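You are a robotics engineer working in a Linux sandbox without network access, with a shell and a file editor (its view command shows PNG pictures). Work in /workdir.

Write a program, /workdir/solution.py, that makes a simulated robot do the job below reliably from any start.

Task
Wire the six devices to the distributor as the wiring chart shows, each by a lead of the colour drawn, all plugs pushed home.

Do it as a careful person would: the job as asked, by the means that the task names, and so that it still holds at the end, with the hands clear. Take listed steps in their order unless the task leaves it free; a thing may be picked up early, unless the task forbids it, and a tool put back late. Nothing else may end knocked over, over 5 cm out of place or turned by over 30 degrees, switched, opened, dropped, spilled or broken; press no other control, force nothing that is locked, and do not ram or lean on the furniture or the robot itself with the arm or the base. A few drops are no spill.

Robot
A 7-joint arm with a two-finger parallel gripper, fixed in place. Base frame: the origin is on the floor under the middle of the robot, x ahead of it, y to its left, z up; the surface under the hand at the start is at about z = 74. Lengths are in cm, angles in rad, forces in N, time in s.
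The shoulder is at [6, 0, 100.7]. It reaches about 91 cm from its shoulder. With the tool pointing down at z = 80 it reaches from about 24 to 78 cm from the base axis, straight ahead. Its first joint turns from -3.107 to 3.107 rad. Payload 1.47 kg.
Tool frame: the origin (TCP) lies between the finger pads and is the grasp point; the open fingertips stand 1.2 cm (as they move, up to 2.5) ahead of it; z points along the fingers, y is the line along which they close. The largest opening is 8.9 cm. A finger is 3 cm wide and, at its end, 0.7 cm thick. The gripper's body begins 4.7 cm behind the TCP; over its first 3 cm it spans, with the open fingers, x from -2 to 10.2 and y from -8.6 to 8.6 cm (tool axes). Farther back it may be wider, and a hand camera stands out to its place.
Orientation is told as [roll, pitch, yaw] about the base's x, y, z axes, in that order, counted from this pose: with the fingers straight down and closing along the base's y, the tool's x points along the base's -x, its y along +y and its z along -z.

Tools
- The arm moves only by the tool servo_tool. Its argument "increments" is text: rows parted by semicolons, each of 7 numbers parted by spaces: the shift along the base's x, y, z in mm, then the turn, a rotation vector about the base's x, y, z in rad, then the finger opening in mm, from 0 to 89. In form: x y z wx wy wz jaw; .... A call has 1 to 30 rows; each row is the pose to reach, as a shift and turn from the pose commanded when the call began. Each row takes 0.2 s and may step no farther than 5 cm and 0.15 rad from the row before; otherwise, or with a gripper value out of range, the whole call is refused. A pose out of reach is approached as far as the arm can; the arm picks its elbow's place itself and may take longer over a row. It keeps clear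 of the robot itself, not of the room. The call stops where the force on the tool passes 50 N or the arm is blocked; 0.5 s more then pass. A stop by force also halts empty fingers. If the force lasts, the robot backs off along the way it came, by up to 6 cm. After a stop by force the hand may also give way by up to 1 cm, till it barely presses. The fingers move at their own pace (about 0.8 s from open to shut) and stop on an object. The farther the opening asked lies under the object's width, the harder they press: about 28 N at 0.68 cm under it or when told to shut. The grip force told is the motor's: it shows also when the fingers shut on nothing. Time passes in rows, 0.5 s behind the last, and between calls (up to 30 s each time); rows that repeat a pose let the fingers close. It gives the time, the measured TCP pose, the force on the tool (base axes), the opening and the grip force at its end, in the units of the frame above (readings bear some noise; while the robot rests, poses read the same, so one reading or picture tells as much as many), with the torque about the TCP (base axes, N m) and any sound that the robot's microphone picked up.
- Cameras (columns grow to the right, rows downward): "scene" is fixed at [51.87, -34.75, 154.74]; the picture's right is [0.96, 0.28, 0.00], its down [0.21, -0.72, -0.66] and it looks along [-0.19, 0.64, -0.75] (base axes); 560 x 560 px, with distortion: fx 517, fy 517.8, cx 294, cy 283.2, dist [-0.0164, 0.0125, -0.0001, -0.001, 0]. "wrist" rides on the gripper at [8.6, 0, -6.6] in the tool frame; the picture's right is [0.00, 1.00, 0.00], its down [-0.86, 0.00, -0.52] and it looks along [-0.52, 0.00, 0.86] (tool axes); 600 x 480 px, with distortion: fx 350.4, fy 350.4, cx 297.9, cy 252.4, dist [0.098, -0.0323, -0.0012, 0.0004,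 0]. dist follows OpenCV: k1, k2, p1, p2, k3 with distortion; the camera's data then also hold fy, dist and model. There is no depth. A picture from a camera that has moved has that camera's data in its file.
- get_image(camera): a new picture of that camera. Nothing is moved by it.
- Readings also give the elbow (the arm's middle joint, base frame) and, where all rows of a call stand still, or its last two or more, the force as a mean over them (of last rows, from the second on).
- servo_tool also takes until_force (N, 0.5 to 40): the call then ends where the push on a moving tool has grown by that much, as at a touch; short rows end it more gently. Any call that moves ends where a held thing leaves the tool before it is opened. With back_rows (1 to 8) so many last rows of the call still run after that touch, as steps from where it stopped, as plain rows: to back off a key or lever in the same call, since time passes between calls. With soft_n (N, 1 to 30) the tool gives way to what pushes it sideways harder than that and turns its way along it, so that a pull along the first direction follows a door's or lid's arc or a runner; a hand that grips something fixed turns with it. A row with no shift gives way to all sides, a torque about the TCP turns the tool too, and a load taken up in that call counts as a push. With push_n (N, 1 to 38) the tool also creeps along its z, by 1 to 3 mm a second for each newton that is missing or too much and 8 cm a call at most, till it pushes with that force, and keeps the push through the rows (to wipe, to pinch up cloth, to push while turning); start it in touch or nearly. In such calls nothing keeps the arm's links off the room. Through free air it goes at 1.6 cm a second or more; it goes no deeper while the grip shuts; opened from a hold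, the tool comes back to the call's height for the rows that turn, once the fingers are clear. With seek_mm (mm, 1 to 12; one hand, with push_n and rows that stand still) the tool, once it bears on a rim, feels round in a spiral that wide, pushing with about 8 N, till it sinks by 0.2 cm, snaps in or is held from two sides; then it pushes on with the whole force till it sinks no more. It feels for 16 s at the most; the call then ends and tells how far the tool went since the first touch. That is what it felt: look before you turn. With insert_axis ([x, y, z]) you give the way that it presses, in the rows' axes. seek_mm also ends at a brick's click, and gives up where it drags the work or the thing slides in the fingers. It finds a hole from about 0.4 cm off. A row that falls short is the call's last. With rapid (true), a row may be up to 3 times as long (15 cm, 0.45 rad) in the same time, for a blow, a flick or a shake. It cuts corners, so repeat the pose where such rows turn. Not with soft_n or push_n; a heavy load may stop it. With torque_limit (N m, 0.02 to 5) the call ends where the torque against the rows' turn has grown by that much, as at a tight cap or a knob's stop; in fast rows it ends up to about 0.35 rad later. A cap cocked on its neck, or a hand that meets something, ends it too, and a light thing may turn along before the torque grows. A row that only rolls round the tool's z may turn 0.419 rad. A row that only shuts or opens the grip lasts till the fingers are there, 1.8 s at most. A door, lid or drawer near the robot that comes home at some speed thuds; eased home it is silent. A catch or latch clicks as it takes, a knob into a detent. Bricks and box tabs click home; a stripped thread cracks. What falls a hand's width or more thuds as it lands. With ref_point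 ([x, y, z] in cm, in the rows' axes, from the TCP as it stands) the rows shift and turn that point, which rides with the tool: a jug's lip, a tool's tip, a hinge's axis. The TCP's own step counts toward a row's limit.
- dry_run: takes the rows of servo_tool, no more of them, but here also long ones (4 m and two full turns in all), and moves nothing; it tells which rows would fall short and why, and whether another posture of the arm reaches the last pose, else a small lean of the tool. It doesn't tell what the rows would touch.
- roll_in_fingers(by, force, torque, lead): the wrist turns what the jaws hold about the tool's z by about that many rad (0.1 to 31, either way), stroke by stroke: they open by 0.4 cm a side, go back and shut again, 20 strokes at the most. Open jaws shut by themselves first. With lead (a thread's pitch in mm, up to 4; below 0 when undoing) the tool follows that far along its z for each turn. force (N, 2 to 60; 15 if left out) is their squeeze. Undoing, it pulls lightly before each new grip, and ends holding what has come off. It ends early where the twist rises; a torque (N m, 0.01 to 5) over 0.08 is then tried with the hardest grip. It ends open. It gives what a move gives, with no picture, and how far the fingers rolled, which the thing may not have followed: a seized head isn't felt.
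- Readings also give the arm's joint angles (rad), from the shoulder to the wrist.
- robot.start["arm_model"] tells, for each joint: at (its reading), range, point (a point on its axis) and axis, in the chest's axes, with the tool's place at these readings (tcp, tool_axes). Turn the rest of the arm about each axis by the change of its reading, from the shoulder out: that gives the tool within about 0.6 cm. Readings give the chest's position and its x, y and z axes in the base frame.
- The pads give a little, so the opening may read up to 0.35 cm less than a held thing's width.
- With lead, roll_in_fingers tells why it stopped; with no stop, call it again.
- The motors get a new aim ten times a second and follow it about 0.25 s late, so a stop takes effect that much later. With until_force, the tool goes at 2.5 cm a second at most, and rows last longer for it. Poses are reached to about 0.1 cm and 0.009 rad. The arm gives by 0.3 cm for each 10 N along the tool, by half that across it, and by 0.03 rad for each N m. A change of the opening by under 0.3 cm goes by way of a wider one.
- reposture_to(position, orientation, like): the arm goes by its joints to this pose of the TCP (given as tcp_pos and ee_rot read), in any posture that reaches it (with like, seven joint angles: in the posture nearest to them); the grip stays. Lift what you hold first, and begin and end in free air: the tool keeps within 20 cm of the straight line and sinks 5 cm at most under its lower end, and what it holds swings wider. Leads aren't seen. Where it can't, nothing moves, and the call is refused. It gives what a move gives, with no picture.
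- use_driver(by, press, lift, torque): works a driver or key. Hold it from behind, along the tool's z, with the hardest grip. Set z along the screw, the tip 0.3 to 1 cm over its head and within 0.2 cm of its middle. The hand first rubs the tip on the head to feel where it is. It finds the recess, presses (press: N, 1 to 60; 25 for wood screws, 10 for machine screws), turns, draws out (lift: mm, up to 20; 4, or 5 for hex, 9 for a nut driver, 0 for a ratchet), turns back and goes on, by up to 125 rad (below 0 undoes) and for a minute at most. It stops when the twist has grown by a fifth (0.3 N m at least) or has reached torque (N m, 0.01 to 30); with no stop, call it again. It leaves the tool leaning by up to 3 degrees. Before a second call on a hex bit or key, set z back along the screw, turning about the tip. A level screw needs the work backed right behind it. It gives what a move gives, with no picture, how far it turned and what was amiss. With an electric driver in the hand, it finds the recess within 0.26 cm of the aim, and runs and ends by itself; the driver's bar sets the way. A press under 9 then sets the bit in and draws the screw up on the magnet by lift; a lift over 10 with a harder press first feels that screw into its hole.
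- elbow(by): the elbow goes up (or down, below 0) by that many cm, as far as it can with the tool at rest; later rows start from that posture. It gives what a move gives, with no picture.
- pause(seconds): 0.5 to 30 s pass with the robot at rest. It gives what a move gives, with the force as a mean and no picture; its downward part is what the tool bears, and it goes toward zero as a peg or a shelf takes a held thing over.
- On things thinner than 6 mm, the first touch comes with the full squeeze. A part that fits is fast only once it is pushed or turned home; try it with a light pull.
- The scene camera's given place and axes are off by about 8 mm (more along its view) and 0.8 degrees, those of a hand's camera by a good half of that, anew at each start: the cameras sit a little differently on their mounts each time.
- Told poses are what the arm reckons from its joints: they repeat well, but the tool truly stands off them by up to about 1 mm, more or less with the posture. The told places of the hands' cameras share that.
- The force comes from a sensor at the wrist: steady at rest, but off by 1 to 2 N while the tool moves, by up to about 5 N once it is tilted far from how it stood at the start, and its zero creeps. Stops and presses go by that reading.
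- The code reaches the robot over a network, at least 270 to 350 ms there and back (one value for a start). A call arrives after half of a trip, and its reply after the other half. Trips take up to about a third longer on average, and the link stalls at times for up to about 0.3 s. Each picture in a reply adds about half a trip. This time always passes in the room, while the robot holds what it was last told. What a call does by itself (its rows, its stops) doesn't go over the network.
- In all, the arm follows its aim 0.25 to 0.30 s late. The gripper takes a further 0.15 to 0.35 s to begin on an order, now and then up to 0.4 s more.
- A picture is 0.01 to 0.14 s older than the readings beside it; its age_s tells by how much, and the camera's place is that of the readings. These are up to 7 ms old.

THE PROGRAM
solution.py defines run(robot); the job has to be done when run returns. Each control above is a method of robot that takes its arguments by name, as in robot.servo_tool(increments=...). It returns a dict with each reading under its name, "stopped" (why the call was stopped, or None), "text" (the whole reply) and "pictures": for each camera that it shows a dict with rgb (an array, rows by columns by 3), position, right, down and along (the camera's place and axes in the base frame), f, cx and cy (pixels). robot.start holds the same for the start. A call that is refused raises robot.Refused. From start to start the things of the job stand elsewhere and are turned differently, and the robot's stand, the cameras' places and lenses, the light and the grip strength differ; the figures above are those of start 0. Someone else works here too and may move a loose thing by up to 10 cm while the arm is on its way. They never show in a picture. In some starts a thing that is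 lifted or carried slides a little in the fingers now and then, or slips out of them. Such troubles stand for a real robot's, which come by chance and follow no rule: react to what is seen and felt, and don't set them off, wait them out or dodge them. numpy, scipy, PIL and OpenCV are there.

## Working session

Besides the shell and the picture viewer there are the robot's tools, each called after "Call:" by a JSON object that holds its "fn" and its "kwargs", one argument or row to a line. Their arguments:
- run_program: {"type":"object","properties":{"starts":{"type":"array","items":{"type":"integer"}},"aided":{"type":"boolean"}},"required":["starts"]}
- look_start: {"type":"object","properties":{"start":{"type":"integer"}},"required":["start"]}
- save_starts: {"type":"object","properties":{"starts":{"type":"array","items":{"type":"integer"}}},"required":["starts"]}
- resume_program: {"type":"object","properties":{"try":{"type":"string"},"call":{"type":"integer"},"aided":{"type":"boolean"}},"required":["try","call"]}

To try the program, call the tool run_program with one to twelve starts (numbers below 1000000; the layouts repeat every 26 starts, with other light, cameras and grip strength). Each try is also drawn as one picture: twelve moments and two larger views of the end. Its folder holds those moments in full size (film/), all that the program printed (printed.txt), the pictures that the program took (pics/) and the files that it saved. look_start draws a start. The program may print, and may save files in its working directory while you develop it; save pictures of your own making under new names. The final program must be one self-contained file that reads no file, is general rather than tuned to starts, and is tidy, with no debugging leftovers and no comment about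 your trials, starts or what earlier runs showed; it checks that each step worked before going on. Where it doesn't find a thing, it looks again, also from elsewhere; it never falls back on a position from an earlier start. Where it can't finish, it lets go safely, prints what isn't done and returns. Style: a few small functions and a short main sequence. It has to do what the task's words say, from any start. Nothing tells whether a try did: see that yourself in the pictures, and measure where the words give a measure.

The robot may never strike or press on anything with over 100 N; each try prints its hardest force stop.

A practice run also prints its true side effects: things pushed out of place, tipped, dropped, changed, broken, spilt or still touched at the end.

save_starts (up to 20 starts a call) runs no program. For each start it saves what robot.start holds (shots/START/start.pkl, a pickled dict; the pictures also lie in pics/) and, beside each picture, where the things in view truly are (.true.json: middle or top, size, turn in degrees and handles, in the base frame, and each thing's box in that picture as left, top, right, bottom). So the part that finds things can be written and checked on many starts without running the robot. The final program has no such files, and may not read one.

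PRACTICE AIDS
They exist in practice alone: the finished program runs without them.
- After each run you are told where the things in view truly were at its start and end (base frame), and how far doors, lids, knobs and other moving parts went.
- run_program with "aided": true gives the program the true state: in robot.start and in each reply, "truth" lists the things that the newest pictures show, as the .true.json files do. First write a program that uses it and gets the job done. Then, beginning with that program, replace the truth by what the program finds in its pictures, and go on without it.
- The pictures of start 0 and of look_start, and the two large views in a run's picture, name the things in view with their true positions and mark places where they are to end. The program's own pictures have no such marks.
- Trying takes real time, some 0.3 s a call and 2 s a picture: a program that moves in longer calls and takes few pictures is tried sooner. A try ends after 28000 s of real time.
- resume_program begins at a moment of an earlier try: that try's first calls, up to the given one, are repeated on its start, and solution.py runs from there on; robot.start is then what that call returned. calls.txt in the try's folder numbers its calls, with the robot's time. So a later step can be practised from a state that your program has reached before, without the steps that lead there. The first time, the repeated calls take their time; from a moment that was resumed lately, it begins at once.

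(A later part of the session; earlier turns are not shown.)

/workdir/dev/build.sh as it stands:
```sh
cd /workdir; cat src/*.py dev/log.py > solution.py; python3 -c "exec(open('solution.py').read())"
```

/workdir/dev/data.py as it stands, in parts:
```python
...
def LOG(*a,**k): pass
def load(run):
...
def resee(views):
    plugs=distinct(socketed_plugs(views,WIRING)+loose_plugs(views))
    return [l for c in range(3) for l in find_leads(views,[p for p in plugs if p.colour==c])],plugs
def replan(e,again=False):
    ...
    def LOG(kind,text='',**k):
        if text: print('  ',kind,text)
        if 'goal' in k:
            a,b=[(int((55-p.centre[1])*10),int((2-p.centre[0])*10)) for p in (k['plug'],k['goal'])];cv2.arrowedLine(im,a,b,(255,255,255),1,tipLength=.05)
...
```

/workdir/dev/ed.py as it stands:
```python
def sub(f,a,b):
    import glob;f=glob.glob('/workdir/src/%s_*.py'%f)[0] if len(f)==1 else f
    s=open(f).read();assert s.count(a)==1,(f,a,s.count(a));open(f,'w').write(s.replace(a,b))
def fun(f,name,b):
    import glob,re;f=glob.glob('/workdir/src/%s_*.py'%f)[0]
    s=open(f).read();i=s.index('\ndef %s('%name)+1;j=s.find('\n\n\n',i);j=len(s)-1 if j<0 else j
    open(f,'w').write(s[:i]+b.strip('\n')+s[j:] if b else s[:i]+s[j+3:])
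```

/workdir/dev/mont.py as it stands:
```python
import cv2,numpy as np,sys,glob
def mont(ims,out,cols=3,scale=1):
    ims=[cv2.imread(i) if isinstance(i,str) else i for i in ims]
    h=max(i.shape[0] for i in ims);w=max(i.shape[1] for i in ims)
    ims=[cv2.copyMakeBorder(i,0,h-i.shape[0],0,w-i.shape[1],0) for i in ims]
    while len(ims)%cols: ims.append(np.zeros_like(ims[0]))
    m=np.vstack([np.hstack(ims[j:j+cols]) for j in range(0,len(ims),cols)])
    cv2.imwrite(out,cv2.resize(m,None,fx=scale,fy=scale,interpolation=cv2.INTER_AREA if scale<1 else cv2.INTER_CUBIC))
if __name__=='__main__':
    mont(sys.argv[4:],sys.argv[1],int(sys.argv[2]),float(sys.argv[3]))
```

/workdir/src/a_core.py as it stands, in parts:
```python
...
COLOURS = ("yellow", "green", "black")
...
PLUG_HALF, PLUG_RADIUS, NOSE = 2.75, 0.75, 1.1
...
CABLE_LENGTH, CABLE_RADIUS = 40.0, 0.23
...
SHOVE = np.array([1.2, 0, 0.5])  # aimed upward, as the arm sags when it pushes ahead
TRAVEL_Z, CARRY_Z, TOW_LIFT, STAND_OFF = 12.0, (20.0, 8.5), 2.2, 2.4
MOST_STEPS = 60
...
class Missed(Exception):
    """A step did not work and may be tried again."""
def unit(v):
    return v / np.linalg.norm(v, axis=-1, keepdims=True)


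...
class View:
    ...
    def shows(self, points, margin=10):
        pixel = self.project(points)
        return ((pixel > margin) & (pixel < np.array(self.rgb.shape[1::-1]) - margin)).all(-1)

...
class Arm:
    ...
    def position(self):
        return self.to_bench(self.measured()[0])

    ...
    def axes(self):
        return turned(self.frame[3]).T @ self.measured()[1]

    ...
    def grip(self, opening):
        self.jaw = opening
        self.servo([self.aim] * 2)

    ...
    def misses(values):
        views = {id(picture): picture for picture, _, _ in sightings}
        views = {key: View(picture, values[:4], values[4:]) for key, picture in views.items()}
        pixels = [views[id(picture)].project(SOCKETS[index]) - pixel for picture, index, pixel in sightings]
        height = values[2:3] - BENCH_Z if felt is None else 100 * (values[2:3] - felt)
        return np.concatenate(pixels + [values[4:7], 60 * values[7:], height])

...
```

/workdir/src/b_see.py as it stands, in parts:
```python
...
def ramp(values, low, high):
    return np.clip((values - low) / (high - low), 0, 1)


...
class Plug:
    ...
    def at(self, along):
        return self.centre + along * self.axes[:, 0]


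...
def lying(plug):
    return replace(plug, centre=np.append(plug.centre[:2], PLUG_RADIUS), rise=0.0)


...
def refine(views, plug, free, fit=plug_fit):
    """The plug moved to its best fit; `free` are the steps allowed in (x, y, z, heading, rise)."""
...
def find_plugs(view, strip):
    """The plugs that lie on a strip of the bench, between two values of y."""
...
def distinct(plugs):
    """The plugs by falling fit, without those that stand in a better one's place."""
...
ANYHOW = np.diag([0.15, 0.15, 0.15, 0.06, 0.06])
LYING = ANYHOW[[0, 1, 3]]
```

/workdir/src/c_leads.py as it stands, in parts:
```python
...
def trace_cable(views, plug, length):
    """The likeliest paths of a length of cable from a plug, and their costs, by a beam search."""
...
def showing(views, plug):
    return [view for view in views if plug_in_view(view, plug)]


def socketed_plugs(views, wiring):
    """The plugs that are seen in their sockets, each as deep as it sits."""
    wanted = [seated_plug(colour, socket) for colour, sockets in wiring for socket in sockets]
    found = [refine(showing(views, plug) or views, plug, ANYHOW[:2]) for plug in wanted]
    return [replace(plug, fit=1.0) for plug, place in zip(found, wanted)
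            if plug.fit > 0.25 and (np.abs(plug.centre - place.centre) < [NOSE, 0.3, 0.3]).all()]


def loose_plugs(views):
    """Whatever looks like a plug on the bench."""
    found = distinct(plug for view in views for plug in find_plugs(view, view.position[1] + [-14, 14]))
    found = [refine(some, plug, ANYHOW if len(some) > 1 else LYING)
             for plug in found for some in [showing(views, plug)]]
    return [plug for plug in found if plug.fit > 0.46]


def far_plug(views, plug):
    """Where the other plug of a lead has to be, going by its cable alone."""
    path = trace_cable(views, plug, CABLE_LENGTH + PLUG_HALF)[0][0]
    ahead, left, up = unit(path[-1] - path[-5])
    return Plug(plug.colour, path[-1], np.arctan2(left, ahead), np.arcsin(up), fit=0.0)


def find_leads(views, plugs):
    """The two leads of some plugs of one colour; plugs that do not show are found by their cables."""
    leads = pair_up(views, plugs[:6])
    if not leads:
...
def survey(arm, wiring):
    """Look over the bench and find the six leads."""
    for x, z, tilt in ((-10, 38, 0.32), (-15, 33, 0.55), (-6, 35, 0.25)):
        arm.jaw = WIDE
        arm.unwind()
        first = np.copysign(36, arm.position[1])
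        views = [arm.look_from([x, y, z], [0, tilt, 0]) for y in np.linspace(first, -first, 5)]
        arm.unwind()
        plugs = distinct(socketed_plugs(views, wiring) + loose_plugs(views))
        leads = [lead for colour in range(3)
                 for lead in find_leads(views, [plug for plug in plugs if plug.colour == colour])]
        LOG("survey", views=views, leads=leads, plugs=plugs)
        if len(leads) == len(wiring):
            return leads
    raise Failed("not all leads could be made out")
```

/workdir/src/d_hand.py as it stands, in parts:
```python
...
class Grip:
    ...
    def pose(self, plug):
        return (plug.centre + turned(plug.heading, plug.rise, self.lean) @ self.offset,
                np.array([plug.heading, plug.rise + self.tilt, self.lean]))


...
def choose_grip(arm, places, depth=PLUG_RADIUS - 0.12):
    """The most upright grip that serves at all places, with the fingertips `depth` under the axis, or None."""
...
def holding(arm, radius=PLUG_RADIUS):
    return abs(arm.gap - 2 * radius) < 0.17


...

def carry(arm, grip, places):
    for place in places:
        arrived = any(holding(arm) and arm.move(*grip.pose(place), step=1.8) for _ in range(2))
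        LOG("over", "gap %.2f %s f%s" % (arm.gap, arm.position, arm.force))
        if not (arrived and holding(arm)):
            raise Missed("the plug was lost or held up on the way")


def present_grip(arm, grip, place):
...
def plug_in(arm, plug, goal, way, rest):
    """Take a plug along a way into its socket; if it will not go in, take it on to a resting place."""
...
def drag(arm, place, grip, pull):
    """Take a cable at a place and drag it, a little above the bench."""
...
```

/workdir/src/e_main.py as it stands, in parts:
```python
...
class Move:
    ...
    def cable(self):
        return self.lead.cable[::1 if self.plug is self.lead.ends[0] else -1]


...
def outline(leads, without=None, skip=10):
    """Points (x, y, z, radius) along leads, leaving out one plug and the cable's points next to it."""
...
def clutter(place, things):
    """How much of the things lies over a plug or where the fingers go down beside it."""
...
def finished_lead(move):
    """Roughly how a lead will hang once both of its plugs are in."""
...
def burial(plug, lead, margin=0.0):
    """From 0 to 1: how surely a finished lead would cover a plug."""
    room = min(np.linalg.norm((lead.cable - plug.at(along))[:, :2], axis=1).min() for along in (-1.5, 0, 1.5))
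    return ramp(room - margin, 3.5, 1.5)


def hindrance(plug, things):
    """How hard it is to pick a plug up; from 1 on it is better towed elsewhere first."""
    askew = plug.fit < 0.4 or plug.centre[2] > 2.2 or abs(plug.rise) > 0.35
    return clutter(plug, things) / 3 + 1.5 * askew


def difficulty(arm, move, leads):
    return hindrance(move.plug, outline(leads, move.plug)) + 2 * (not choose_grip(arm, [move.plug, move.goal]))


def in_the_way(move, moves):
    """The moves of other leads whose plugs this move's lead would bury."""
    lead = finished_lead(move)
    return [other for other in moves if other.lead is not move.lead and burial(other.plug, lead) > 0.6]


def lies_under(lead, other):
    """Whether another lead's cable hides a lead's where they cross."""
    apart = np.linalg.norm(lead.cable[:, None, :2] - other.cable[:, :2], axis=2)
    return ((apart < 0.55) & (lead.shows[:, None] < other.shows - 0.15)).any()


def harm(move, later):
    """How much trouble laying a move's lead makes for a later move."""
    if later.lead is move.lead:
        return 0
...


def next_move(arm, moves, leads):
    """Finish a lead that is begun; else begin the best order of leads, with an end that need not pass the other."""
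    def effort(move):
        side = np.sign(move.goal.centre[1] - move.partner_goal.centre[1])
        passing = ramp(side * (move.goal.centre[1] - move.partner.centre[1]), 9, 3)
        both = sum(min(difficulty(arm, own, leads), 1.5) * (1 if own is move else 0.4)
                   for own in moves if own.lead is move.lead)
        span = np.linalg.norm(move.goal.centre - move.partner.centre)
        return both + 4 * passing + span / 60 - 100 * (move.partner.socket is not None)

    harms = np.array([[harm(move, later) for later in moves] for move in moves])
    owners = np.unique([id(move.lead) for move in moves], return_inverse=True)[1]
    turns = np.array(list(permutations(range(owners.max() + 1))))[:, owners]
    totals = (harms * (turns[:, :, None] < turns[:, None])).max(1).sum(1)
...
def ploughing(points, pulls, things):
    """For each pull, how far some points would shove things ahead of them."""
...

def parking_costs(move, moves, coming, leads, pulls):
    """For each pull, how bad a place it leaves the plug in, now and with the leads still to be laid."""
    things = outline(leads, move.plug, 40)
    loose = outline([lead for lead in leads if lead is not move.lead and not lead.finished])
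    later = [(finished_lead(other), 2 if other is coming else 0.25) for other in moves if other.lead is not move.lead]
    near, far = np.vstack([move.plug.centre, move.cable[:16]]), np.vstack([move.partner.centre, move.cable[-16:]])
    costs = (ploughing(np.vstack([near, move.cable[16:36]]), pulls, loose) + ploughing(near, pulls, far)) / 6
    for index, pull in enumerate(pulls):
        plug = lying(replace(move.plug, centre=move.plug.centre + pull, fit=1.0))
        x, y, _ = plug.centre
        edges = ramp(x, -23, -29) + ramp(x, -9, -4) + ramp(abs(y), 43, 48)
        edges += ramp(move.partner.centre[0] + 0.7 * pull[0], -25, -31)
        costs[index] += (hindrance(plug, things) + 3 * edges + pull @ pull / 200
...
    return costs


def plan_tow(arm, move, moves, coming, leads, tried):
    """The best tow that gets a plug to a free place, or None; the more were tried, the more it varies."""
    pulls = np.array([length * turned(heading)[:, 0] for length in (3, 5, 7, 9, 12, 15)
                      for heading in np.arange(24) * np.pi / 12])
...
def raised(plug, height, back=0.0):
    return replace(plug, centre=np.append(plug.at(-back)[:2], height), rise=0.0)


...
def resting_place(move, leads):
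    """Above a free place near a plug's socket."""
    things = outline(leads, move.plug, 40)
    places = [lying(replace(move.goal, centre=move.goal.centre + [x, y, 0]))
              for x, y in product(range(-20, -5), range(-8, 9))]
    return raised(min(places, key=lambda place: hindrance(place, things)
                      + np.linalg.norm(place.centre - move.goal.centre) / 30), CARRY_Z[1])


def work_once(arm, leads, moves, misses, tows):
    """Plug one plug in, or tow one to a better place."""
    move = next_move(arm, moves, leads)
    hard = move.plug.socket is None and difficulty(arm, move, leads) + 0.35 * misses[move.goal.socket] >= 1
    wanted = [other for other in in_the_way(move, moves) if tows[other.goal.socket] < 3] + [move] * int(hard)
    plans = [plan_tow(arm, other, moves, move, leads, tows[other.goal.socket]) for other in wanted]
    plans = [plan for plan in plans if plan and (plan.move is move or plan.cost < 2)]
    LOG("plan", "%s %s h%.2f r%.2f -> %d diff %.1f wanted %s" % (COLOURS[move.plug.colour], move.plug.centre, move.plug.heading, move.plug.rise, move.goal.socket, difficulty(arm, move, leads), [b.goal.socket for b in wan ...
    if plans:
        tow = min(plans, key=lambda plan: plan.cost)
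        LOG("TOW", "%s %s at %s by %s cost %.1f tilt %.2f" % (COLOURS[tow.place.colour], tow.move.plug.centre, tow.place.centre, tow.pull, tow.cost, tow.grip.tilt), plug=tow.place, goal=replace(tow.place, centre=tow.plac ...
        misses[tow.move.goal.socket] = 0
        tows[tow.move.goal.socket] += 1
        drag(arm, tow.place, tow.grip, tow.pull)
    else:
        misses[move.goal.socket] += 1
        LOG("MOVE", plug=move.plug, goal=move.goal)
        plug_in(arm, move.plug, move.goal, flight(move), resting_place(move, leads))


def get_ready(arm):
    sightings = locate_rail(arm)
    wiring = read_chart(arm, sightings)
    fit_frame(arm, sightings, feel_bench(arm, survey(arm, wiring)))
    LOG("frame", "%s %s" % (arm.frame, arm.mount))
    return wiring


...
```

View /workdir/tmp/m.png

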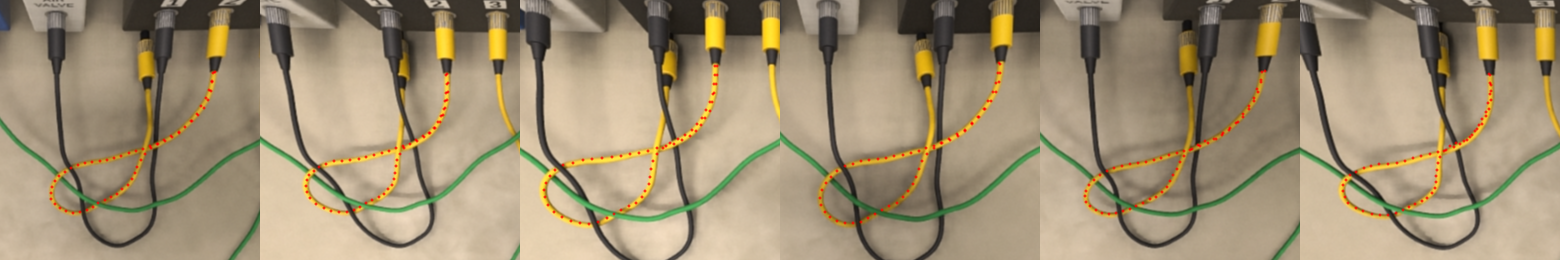

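```bash
cd /workdir && python3 - <<'E'
exec(open('dev/ed.py').read())
fun('c','loose_plugs','''
def loose_plugs(views):
    """Whatever looks like a plug on the bench, in all views or clearly in one."""
    spotted = distinct(plug for view in views for plug in find_plugs(view, view.position[1] + [-14, 14]))
    placed = [refine(some, plug, ANYHOW if len(some) > 1 else LYING)
              for plug in spotted for some in [showing(views, plug)]]
    return [plug for plug, first in zip(placed, spotted) if plug.fit > 0.46 or first.fit > 0.52]
''')
fun('c','far_plug','''
def far_plug(views, plug):
    """Where the other plug of a lead has to be, going by its cable alone."""
    def doubles_back(path):
        return np.triu(np.linalg.norm(path[:, None] - path, axis=2) < 0.6, 4).any(0).sum() > 3

    path = min(trace_cable(views, plug, CABLE_LENGTH + PLUG_HALF)[0], key=doubles_back)
    ahead, left, up = unit(path[-1] - path[-5])
    return Plug(plug.colour, path[-1], np.arctan2(left, ahead), np.arcsin(up), fit=0.0)
''')
sub('c','[NOSE, 0.3, 0.3]','[NOSE, 0.55, 0.3]')
sub('c','for x, z, tilt in ((-10, 38, 0.32), (-15, 33, 0.55), (-6, 35, 0.25)):','for x, z, tilt, count in ((-10, 38, 0.32, 5), (-15, 35, 0.45, 6), (-6, 35, 0.25, 7), (-12, 42, 0.35, 6)):')
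sub('c','-first, 5)','-first, count)')
fun('d','carry','''
def carry(arm, grip, places):
    for place in places:
        arrived = arm.move(*grip.pose(place), step=1.5, until_force=7)
        LOG("over", "gap %.2f %s f%s" % (arm.gap, arm.position, arm.force))
        if not (arrived and holding(arm)):
            raise Missed("the plug was lost or held up on the way")
''')
fun('e','lies_under','')
fun('e','difficulty','''
def lies_under(lead, other):
    """Whether a lead's cable passes under another's: well below it, or hidden by it."""
    apart = np.linalg.norm(lead.cable[:, None, :2] - other.cable[:, :2], axis=2)
    lower = other.cable[:, 2] - lead.cable[:, None, 2]
    hidden = lead.shows[:, None] < other.shows - 0.15
    return ((apart < 0.55) & np.where(np.abs(lower) > 1.5, lower > 0, hidden)).any()


def encloses(lead, plug):
    """Whether a plug is inside the loop that a finished lead makes with the rail."""
    loop = np.vstack([lead.cable[0] + 20 * X, lead.cable, lead.cable[-1] + 20 * X])[:, :2]
    return cv2.pointPolygonTest(loop.astype(np.float32), plug.centre[:2].tolist(), False) > 0


def fences(move, leads):
    """The finished leads that a move would hook its cable round, if it took the plug from inside them."""
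    return [lead for lead in leads if lead.finished and lies_under(move.lead, lead)
            and (move.partner.socket is not None or not encloses(lead, move.partner))
            and (encloses(lead, move.partner_goal) or not encloses(lead, move.goal))]


def difficulty(arm, move, leads):
    return (hindrance(move.plug, outline(leads, move.plug), fences(move, leads))
            + 3 * (not choose_grip(arm, [move.plug, move.goal])))
''')
fun('e','hindrance','''
def hindrance(plug, things, loops=()):
    """How hard it is to pick a plug up; from 1 on it is better towed elsewhere first."""
    askew = plug.fit < 0.4 or plug.centre[2] > 2.2 or abs(plug.rise) > 0.35
    return clutter(plug, things) / 3 + 1.5 * askew + 1.2 * any(encloses(lead, plug) for lead in loops)
''')
sub('e','''    return burial(later.plug, finished_lead(move)) + 1.3 * lies_under(move.lead, later.lead)''',
'''    travel = np.abs([move.goal.centre - move.plug.centre, move.partner_goal.centre - move.partner.centre])[:, 1].max()
    return burial(later.plug, finished_lead(move)) + (0.3 + travel / 16) * lies_under(move.lead, later.lead)''')
fun('e','parking_costs','''
def parking_costs(move, moves, coming, leads, pulls):
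    """For each pull, how bad a place it leaves the plug in, now and with the leads still to be laid."""
    others = [lead for lead in leads if lead is not move.lead]
    things, loops, own = outline(others), fences(move, leads), outline([move.lead], move.plug, 40)
    later = [(finished_lead(other), 2 if other is coming else 0.25) for other in moves if other.lead is not move.lead]
    axis = move.partner.axes[:, 0]
    follows = 0.8 * (move.partner.socket is None) * np.outer(pulls @ axis, axis)
    strand = np.vstack([move.plug.centre, move.cable[:36]])
    costs = (ploughing(strand, pulls, outline([lead for lead in others if not lead.finished])) / 6
             + ploughing(strand[:16], pulls - follows, own) / 3)
    for index, (pull, follow) in enumerate(zip(pulls, follows)):
        plug = lying(replace(move.plug, centre=move.plug.centre + pull, fit=1.0))
        x, y, _ = plug.centre
        edges = ramp(x, -23, -29) + ramp(x, -9, -4) + ramp(abs(y), 43, 48)
        edges += ramp(move.partner.centre[0] + follow[0], -25, -31)
        costs[index] += (hindrance(plug, np.vstack([things, own + [*follow, 0.7]]), loops) + 3 * edges
                         + pull @ pull / 200 + sum(weight * burial(plug, lead, 1.0) for lead, weight in later))
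    return costs
''')
fun('e','flight','''
def flight(move, leads):
    """A plug's way to its socket, as high as its cable allows, so that the cable passes over the other leads."""
    def above(plug, back):
        span = np.linalg.norm((plug.at(-back) - move.partner.centre)[:2])
        return raised(plug, CARRY_Z if held_down else np.interp(span, [20, 30], [HIGH_Z, CARRY_Z]), back)

    held_down = any(lies_under(move.lead, lead) for lead in leads if lead.finished)
    drags = move.partner.socket is None and abs(move.goal.centre[1] - move.partner.centre[1]) > 22
    return [above(move.plug, 0 if move.plug.socket is None else STAND_OFF),
            above(move.goal, 17 if drags else STAND_OFF + 1), raised(move.goal, CARRY_Z, STAND_OFF)]
''')
sub('e','/ 30), CARRY_Z[1])','/ 30), CARRY_Z)')
sub('a','TRAVEL_Z, CARRY_Z, TOW_LIFT, STAND_OFF = 12.0, (20.0, 8.5), 2.2, 2.4','TRAVEL_Z, CARRY_Z, HIGH_Z, TOW_LIFT, STAND_OFF = 12.0, 8.5, 18.0, 2.2, 2.4')
sub('e','flight(move),','flight(move, leads),')
s=open('src/e_main.py').read();i=s.index('def work_once');j=s.index('def get_ready')
open('src/e_main.py','w').write(s[:i]+'''def useful_tow(arm, move, moves, leads, misses, tows):
    """A tow that is worth doing before a move, of its own plug or of one in the way, or None."""
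    wanted = [(other, 2.0) for other in in_the_way(move, moves) if tows[other.goal.socket] < 3]
    trouble = difficulty(arm, move, leads) + 0.5 * misses[move.goal.socket]
    if move.plug.socket is None and trouble > 0.9 + 0.1 * tows[move.goal.socket]:
        wanted.append((move, 1 + 1.5 * trouble + misses[move.goal.socket]))
    LOG("plan", "%s %s h%.2f r%.2f -> %d diff %.1f wanted %s" % (COLOURS[move.plug.colour], move.plug.centre, move.plug.heading, move.plug.rise, move.goal.socket, trouble, [b.goal.socket for b, _ in wanted]))
    plans = [(plan_tow(arm, other, moves, move, leads, tows[other.goal.socket]), worth) for other, worth in wanted]
    return min((plan for plan, worth in plans if plan and plan.cost < worth), key=lambda plan: plan.cost, default=None)


def work_once(arm, leads, moves, misses, tows):
    """Plug one plug in, or tow one to a better place."""
    move = next_move(arm, moves, leads)
    tow = useful_tow(arm, move, moves, leads, misses, tows)
    if tow:
        LOG("TOW", "%s %s at %s by %s cost %.1f tilt %.2f" % (COLOURS[tow.place.colour], tow.move.plug.centre, tow.place.centre, tow.pull, tow.cost, tow.grip.tilt), plug=tow.place, goal=replace(tow.place, centre=tow.place.centre + tow.pull))
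        tows[tow.move.goal.socket] += 1
        drag(arm, tow.place, tow.grip, tow.pull)
        misses[tow.move.goal.socket] = 0
    else:
        misses[move.goal.socket] += 1
        LOG("MOVE", plug=move.plug, goal=move.goal)
        plug_in(arm, move.plug, move.goal, flight(move, leads), resting_place(move, leads))


'''+s[j:])
E
sh dev/build.sh; cat > dev/rp.py <<'E'
exec(open('/workdir/dev/data.py').read())
ims=[]
for a in sys.argv[1:]:
    r,ks=a.split(':');S=[e for e in load(r.replace('_','_start')) if e['kind']=='survey']
    for k in ks.split(','):
        print(r,k);ims.append(cv2.resize(replan(S[int(k)],True),None,fx=.6,fy=.6,interpolation=cv2.INTER_AREA))
ims+=[ims[0]*0]*(-len(ims)%3)
cv2.imwrite('/workdir/tmp/m.jpg',np.vstack([np.hstack(ims[i:i+3]) for i in range(0,len(ims),3)]))
E
python3 dev/rp.py 013_104:1,3,10,12,13,14 013_106:22,23 013_112:22 013_111:18 013_108:11 011_21:24
```

```text
013_104 1
   plan black [-11.29  13.5    0.6 ] h0.54 r0.01 -> 2 diff 0.0 wanted [4]
013_104 3
   plan black [-17.92 -24.66   0.61] h-0.29 r0.00 -> 10 diff 0.0 wanted [11]
   TOW green [ -5.09 -12.97   0.67] at [ -9.98 -13.05   0.6 ] by [-3.54 -3.54  0.  ] cost 1.7 tilt 0.15
013_104 10
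   plan yellow [-7.15 25.86  0.68] h-0.28 r0.00 -> 0 diff 0.0 wanted [6]
   TOW green [-10.59  33.68   0.64] at [-15.16  31.93   0.55] by [-7.  0.  0.] cost 1.8 tilt 0.10
013_104 12
   plan yellow [-4.8  15.6   0.71] h-0.86 r-0.02 -> 4 diff 0.0 wanted []
013_104 13
   plan yellow [-5.19 11.48  1.58] h0.01 r-0.64 -> 0 diff 9.7 wanted [0]
   TOW yellow [-5.19 11.48  1.58] at [-12.13  12.18   3.71] by [-1.5  2.6  0. ] cost 7.0 tilt 0.10
013_104 14
013_106 22
   plan black [-11.94  15.59   0.62] h-1.22 r0.04 -> 3 diff 2.0 wanted [3]
   TOW black [-11.94  15.59   0.62] at [-16.26  27.49   0.23] by [-6.   10.39  0.  ] cost 1.6 tilt 0.10
013_106 23
   plan green [-1.93 -1.8   5.  ] h0.00 r0.00 -> 6 diff 1.5 wanted []
013_112 22
   plan yellow [-13.63 -21.23   0.74] h-1.12 r0.00 -> 5 diff 1.6 wanted [5]
   TOW yellow [-13.63 -21.23   0.74] at [-18.7   -9.66   0.23] by [1.5 2.6 0. ] cost 2.2 tilt 0.10
013_111 18
   plan black [-15.32  -7.09   0.73] h1.35 r0.06 -> 10 diff 2.4 wanted [10]
013_108 11
   plan green [ -3.08 -16.91   0.7 ] h-0.14 r0.00 -> 11 diff 0.0 wanted []
011_21 24
   plan yellow [-23.12 -32.44   0.74] h-1.29 r0.00 -> 5 diff 2.3 wanted [5]
   TOW yellow [-23.12 -32.44   0.74] at [-21.94 -13.35   0.23] by [-0. -5.  0.] cost 3.5 tilt 0.10
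```

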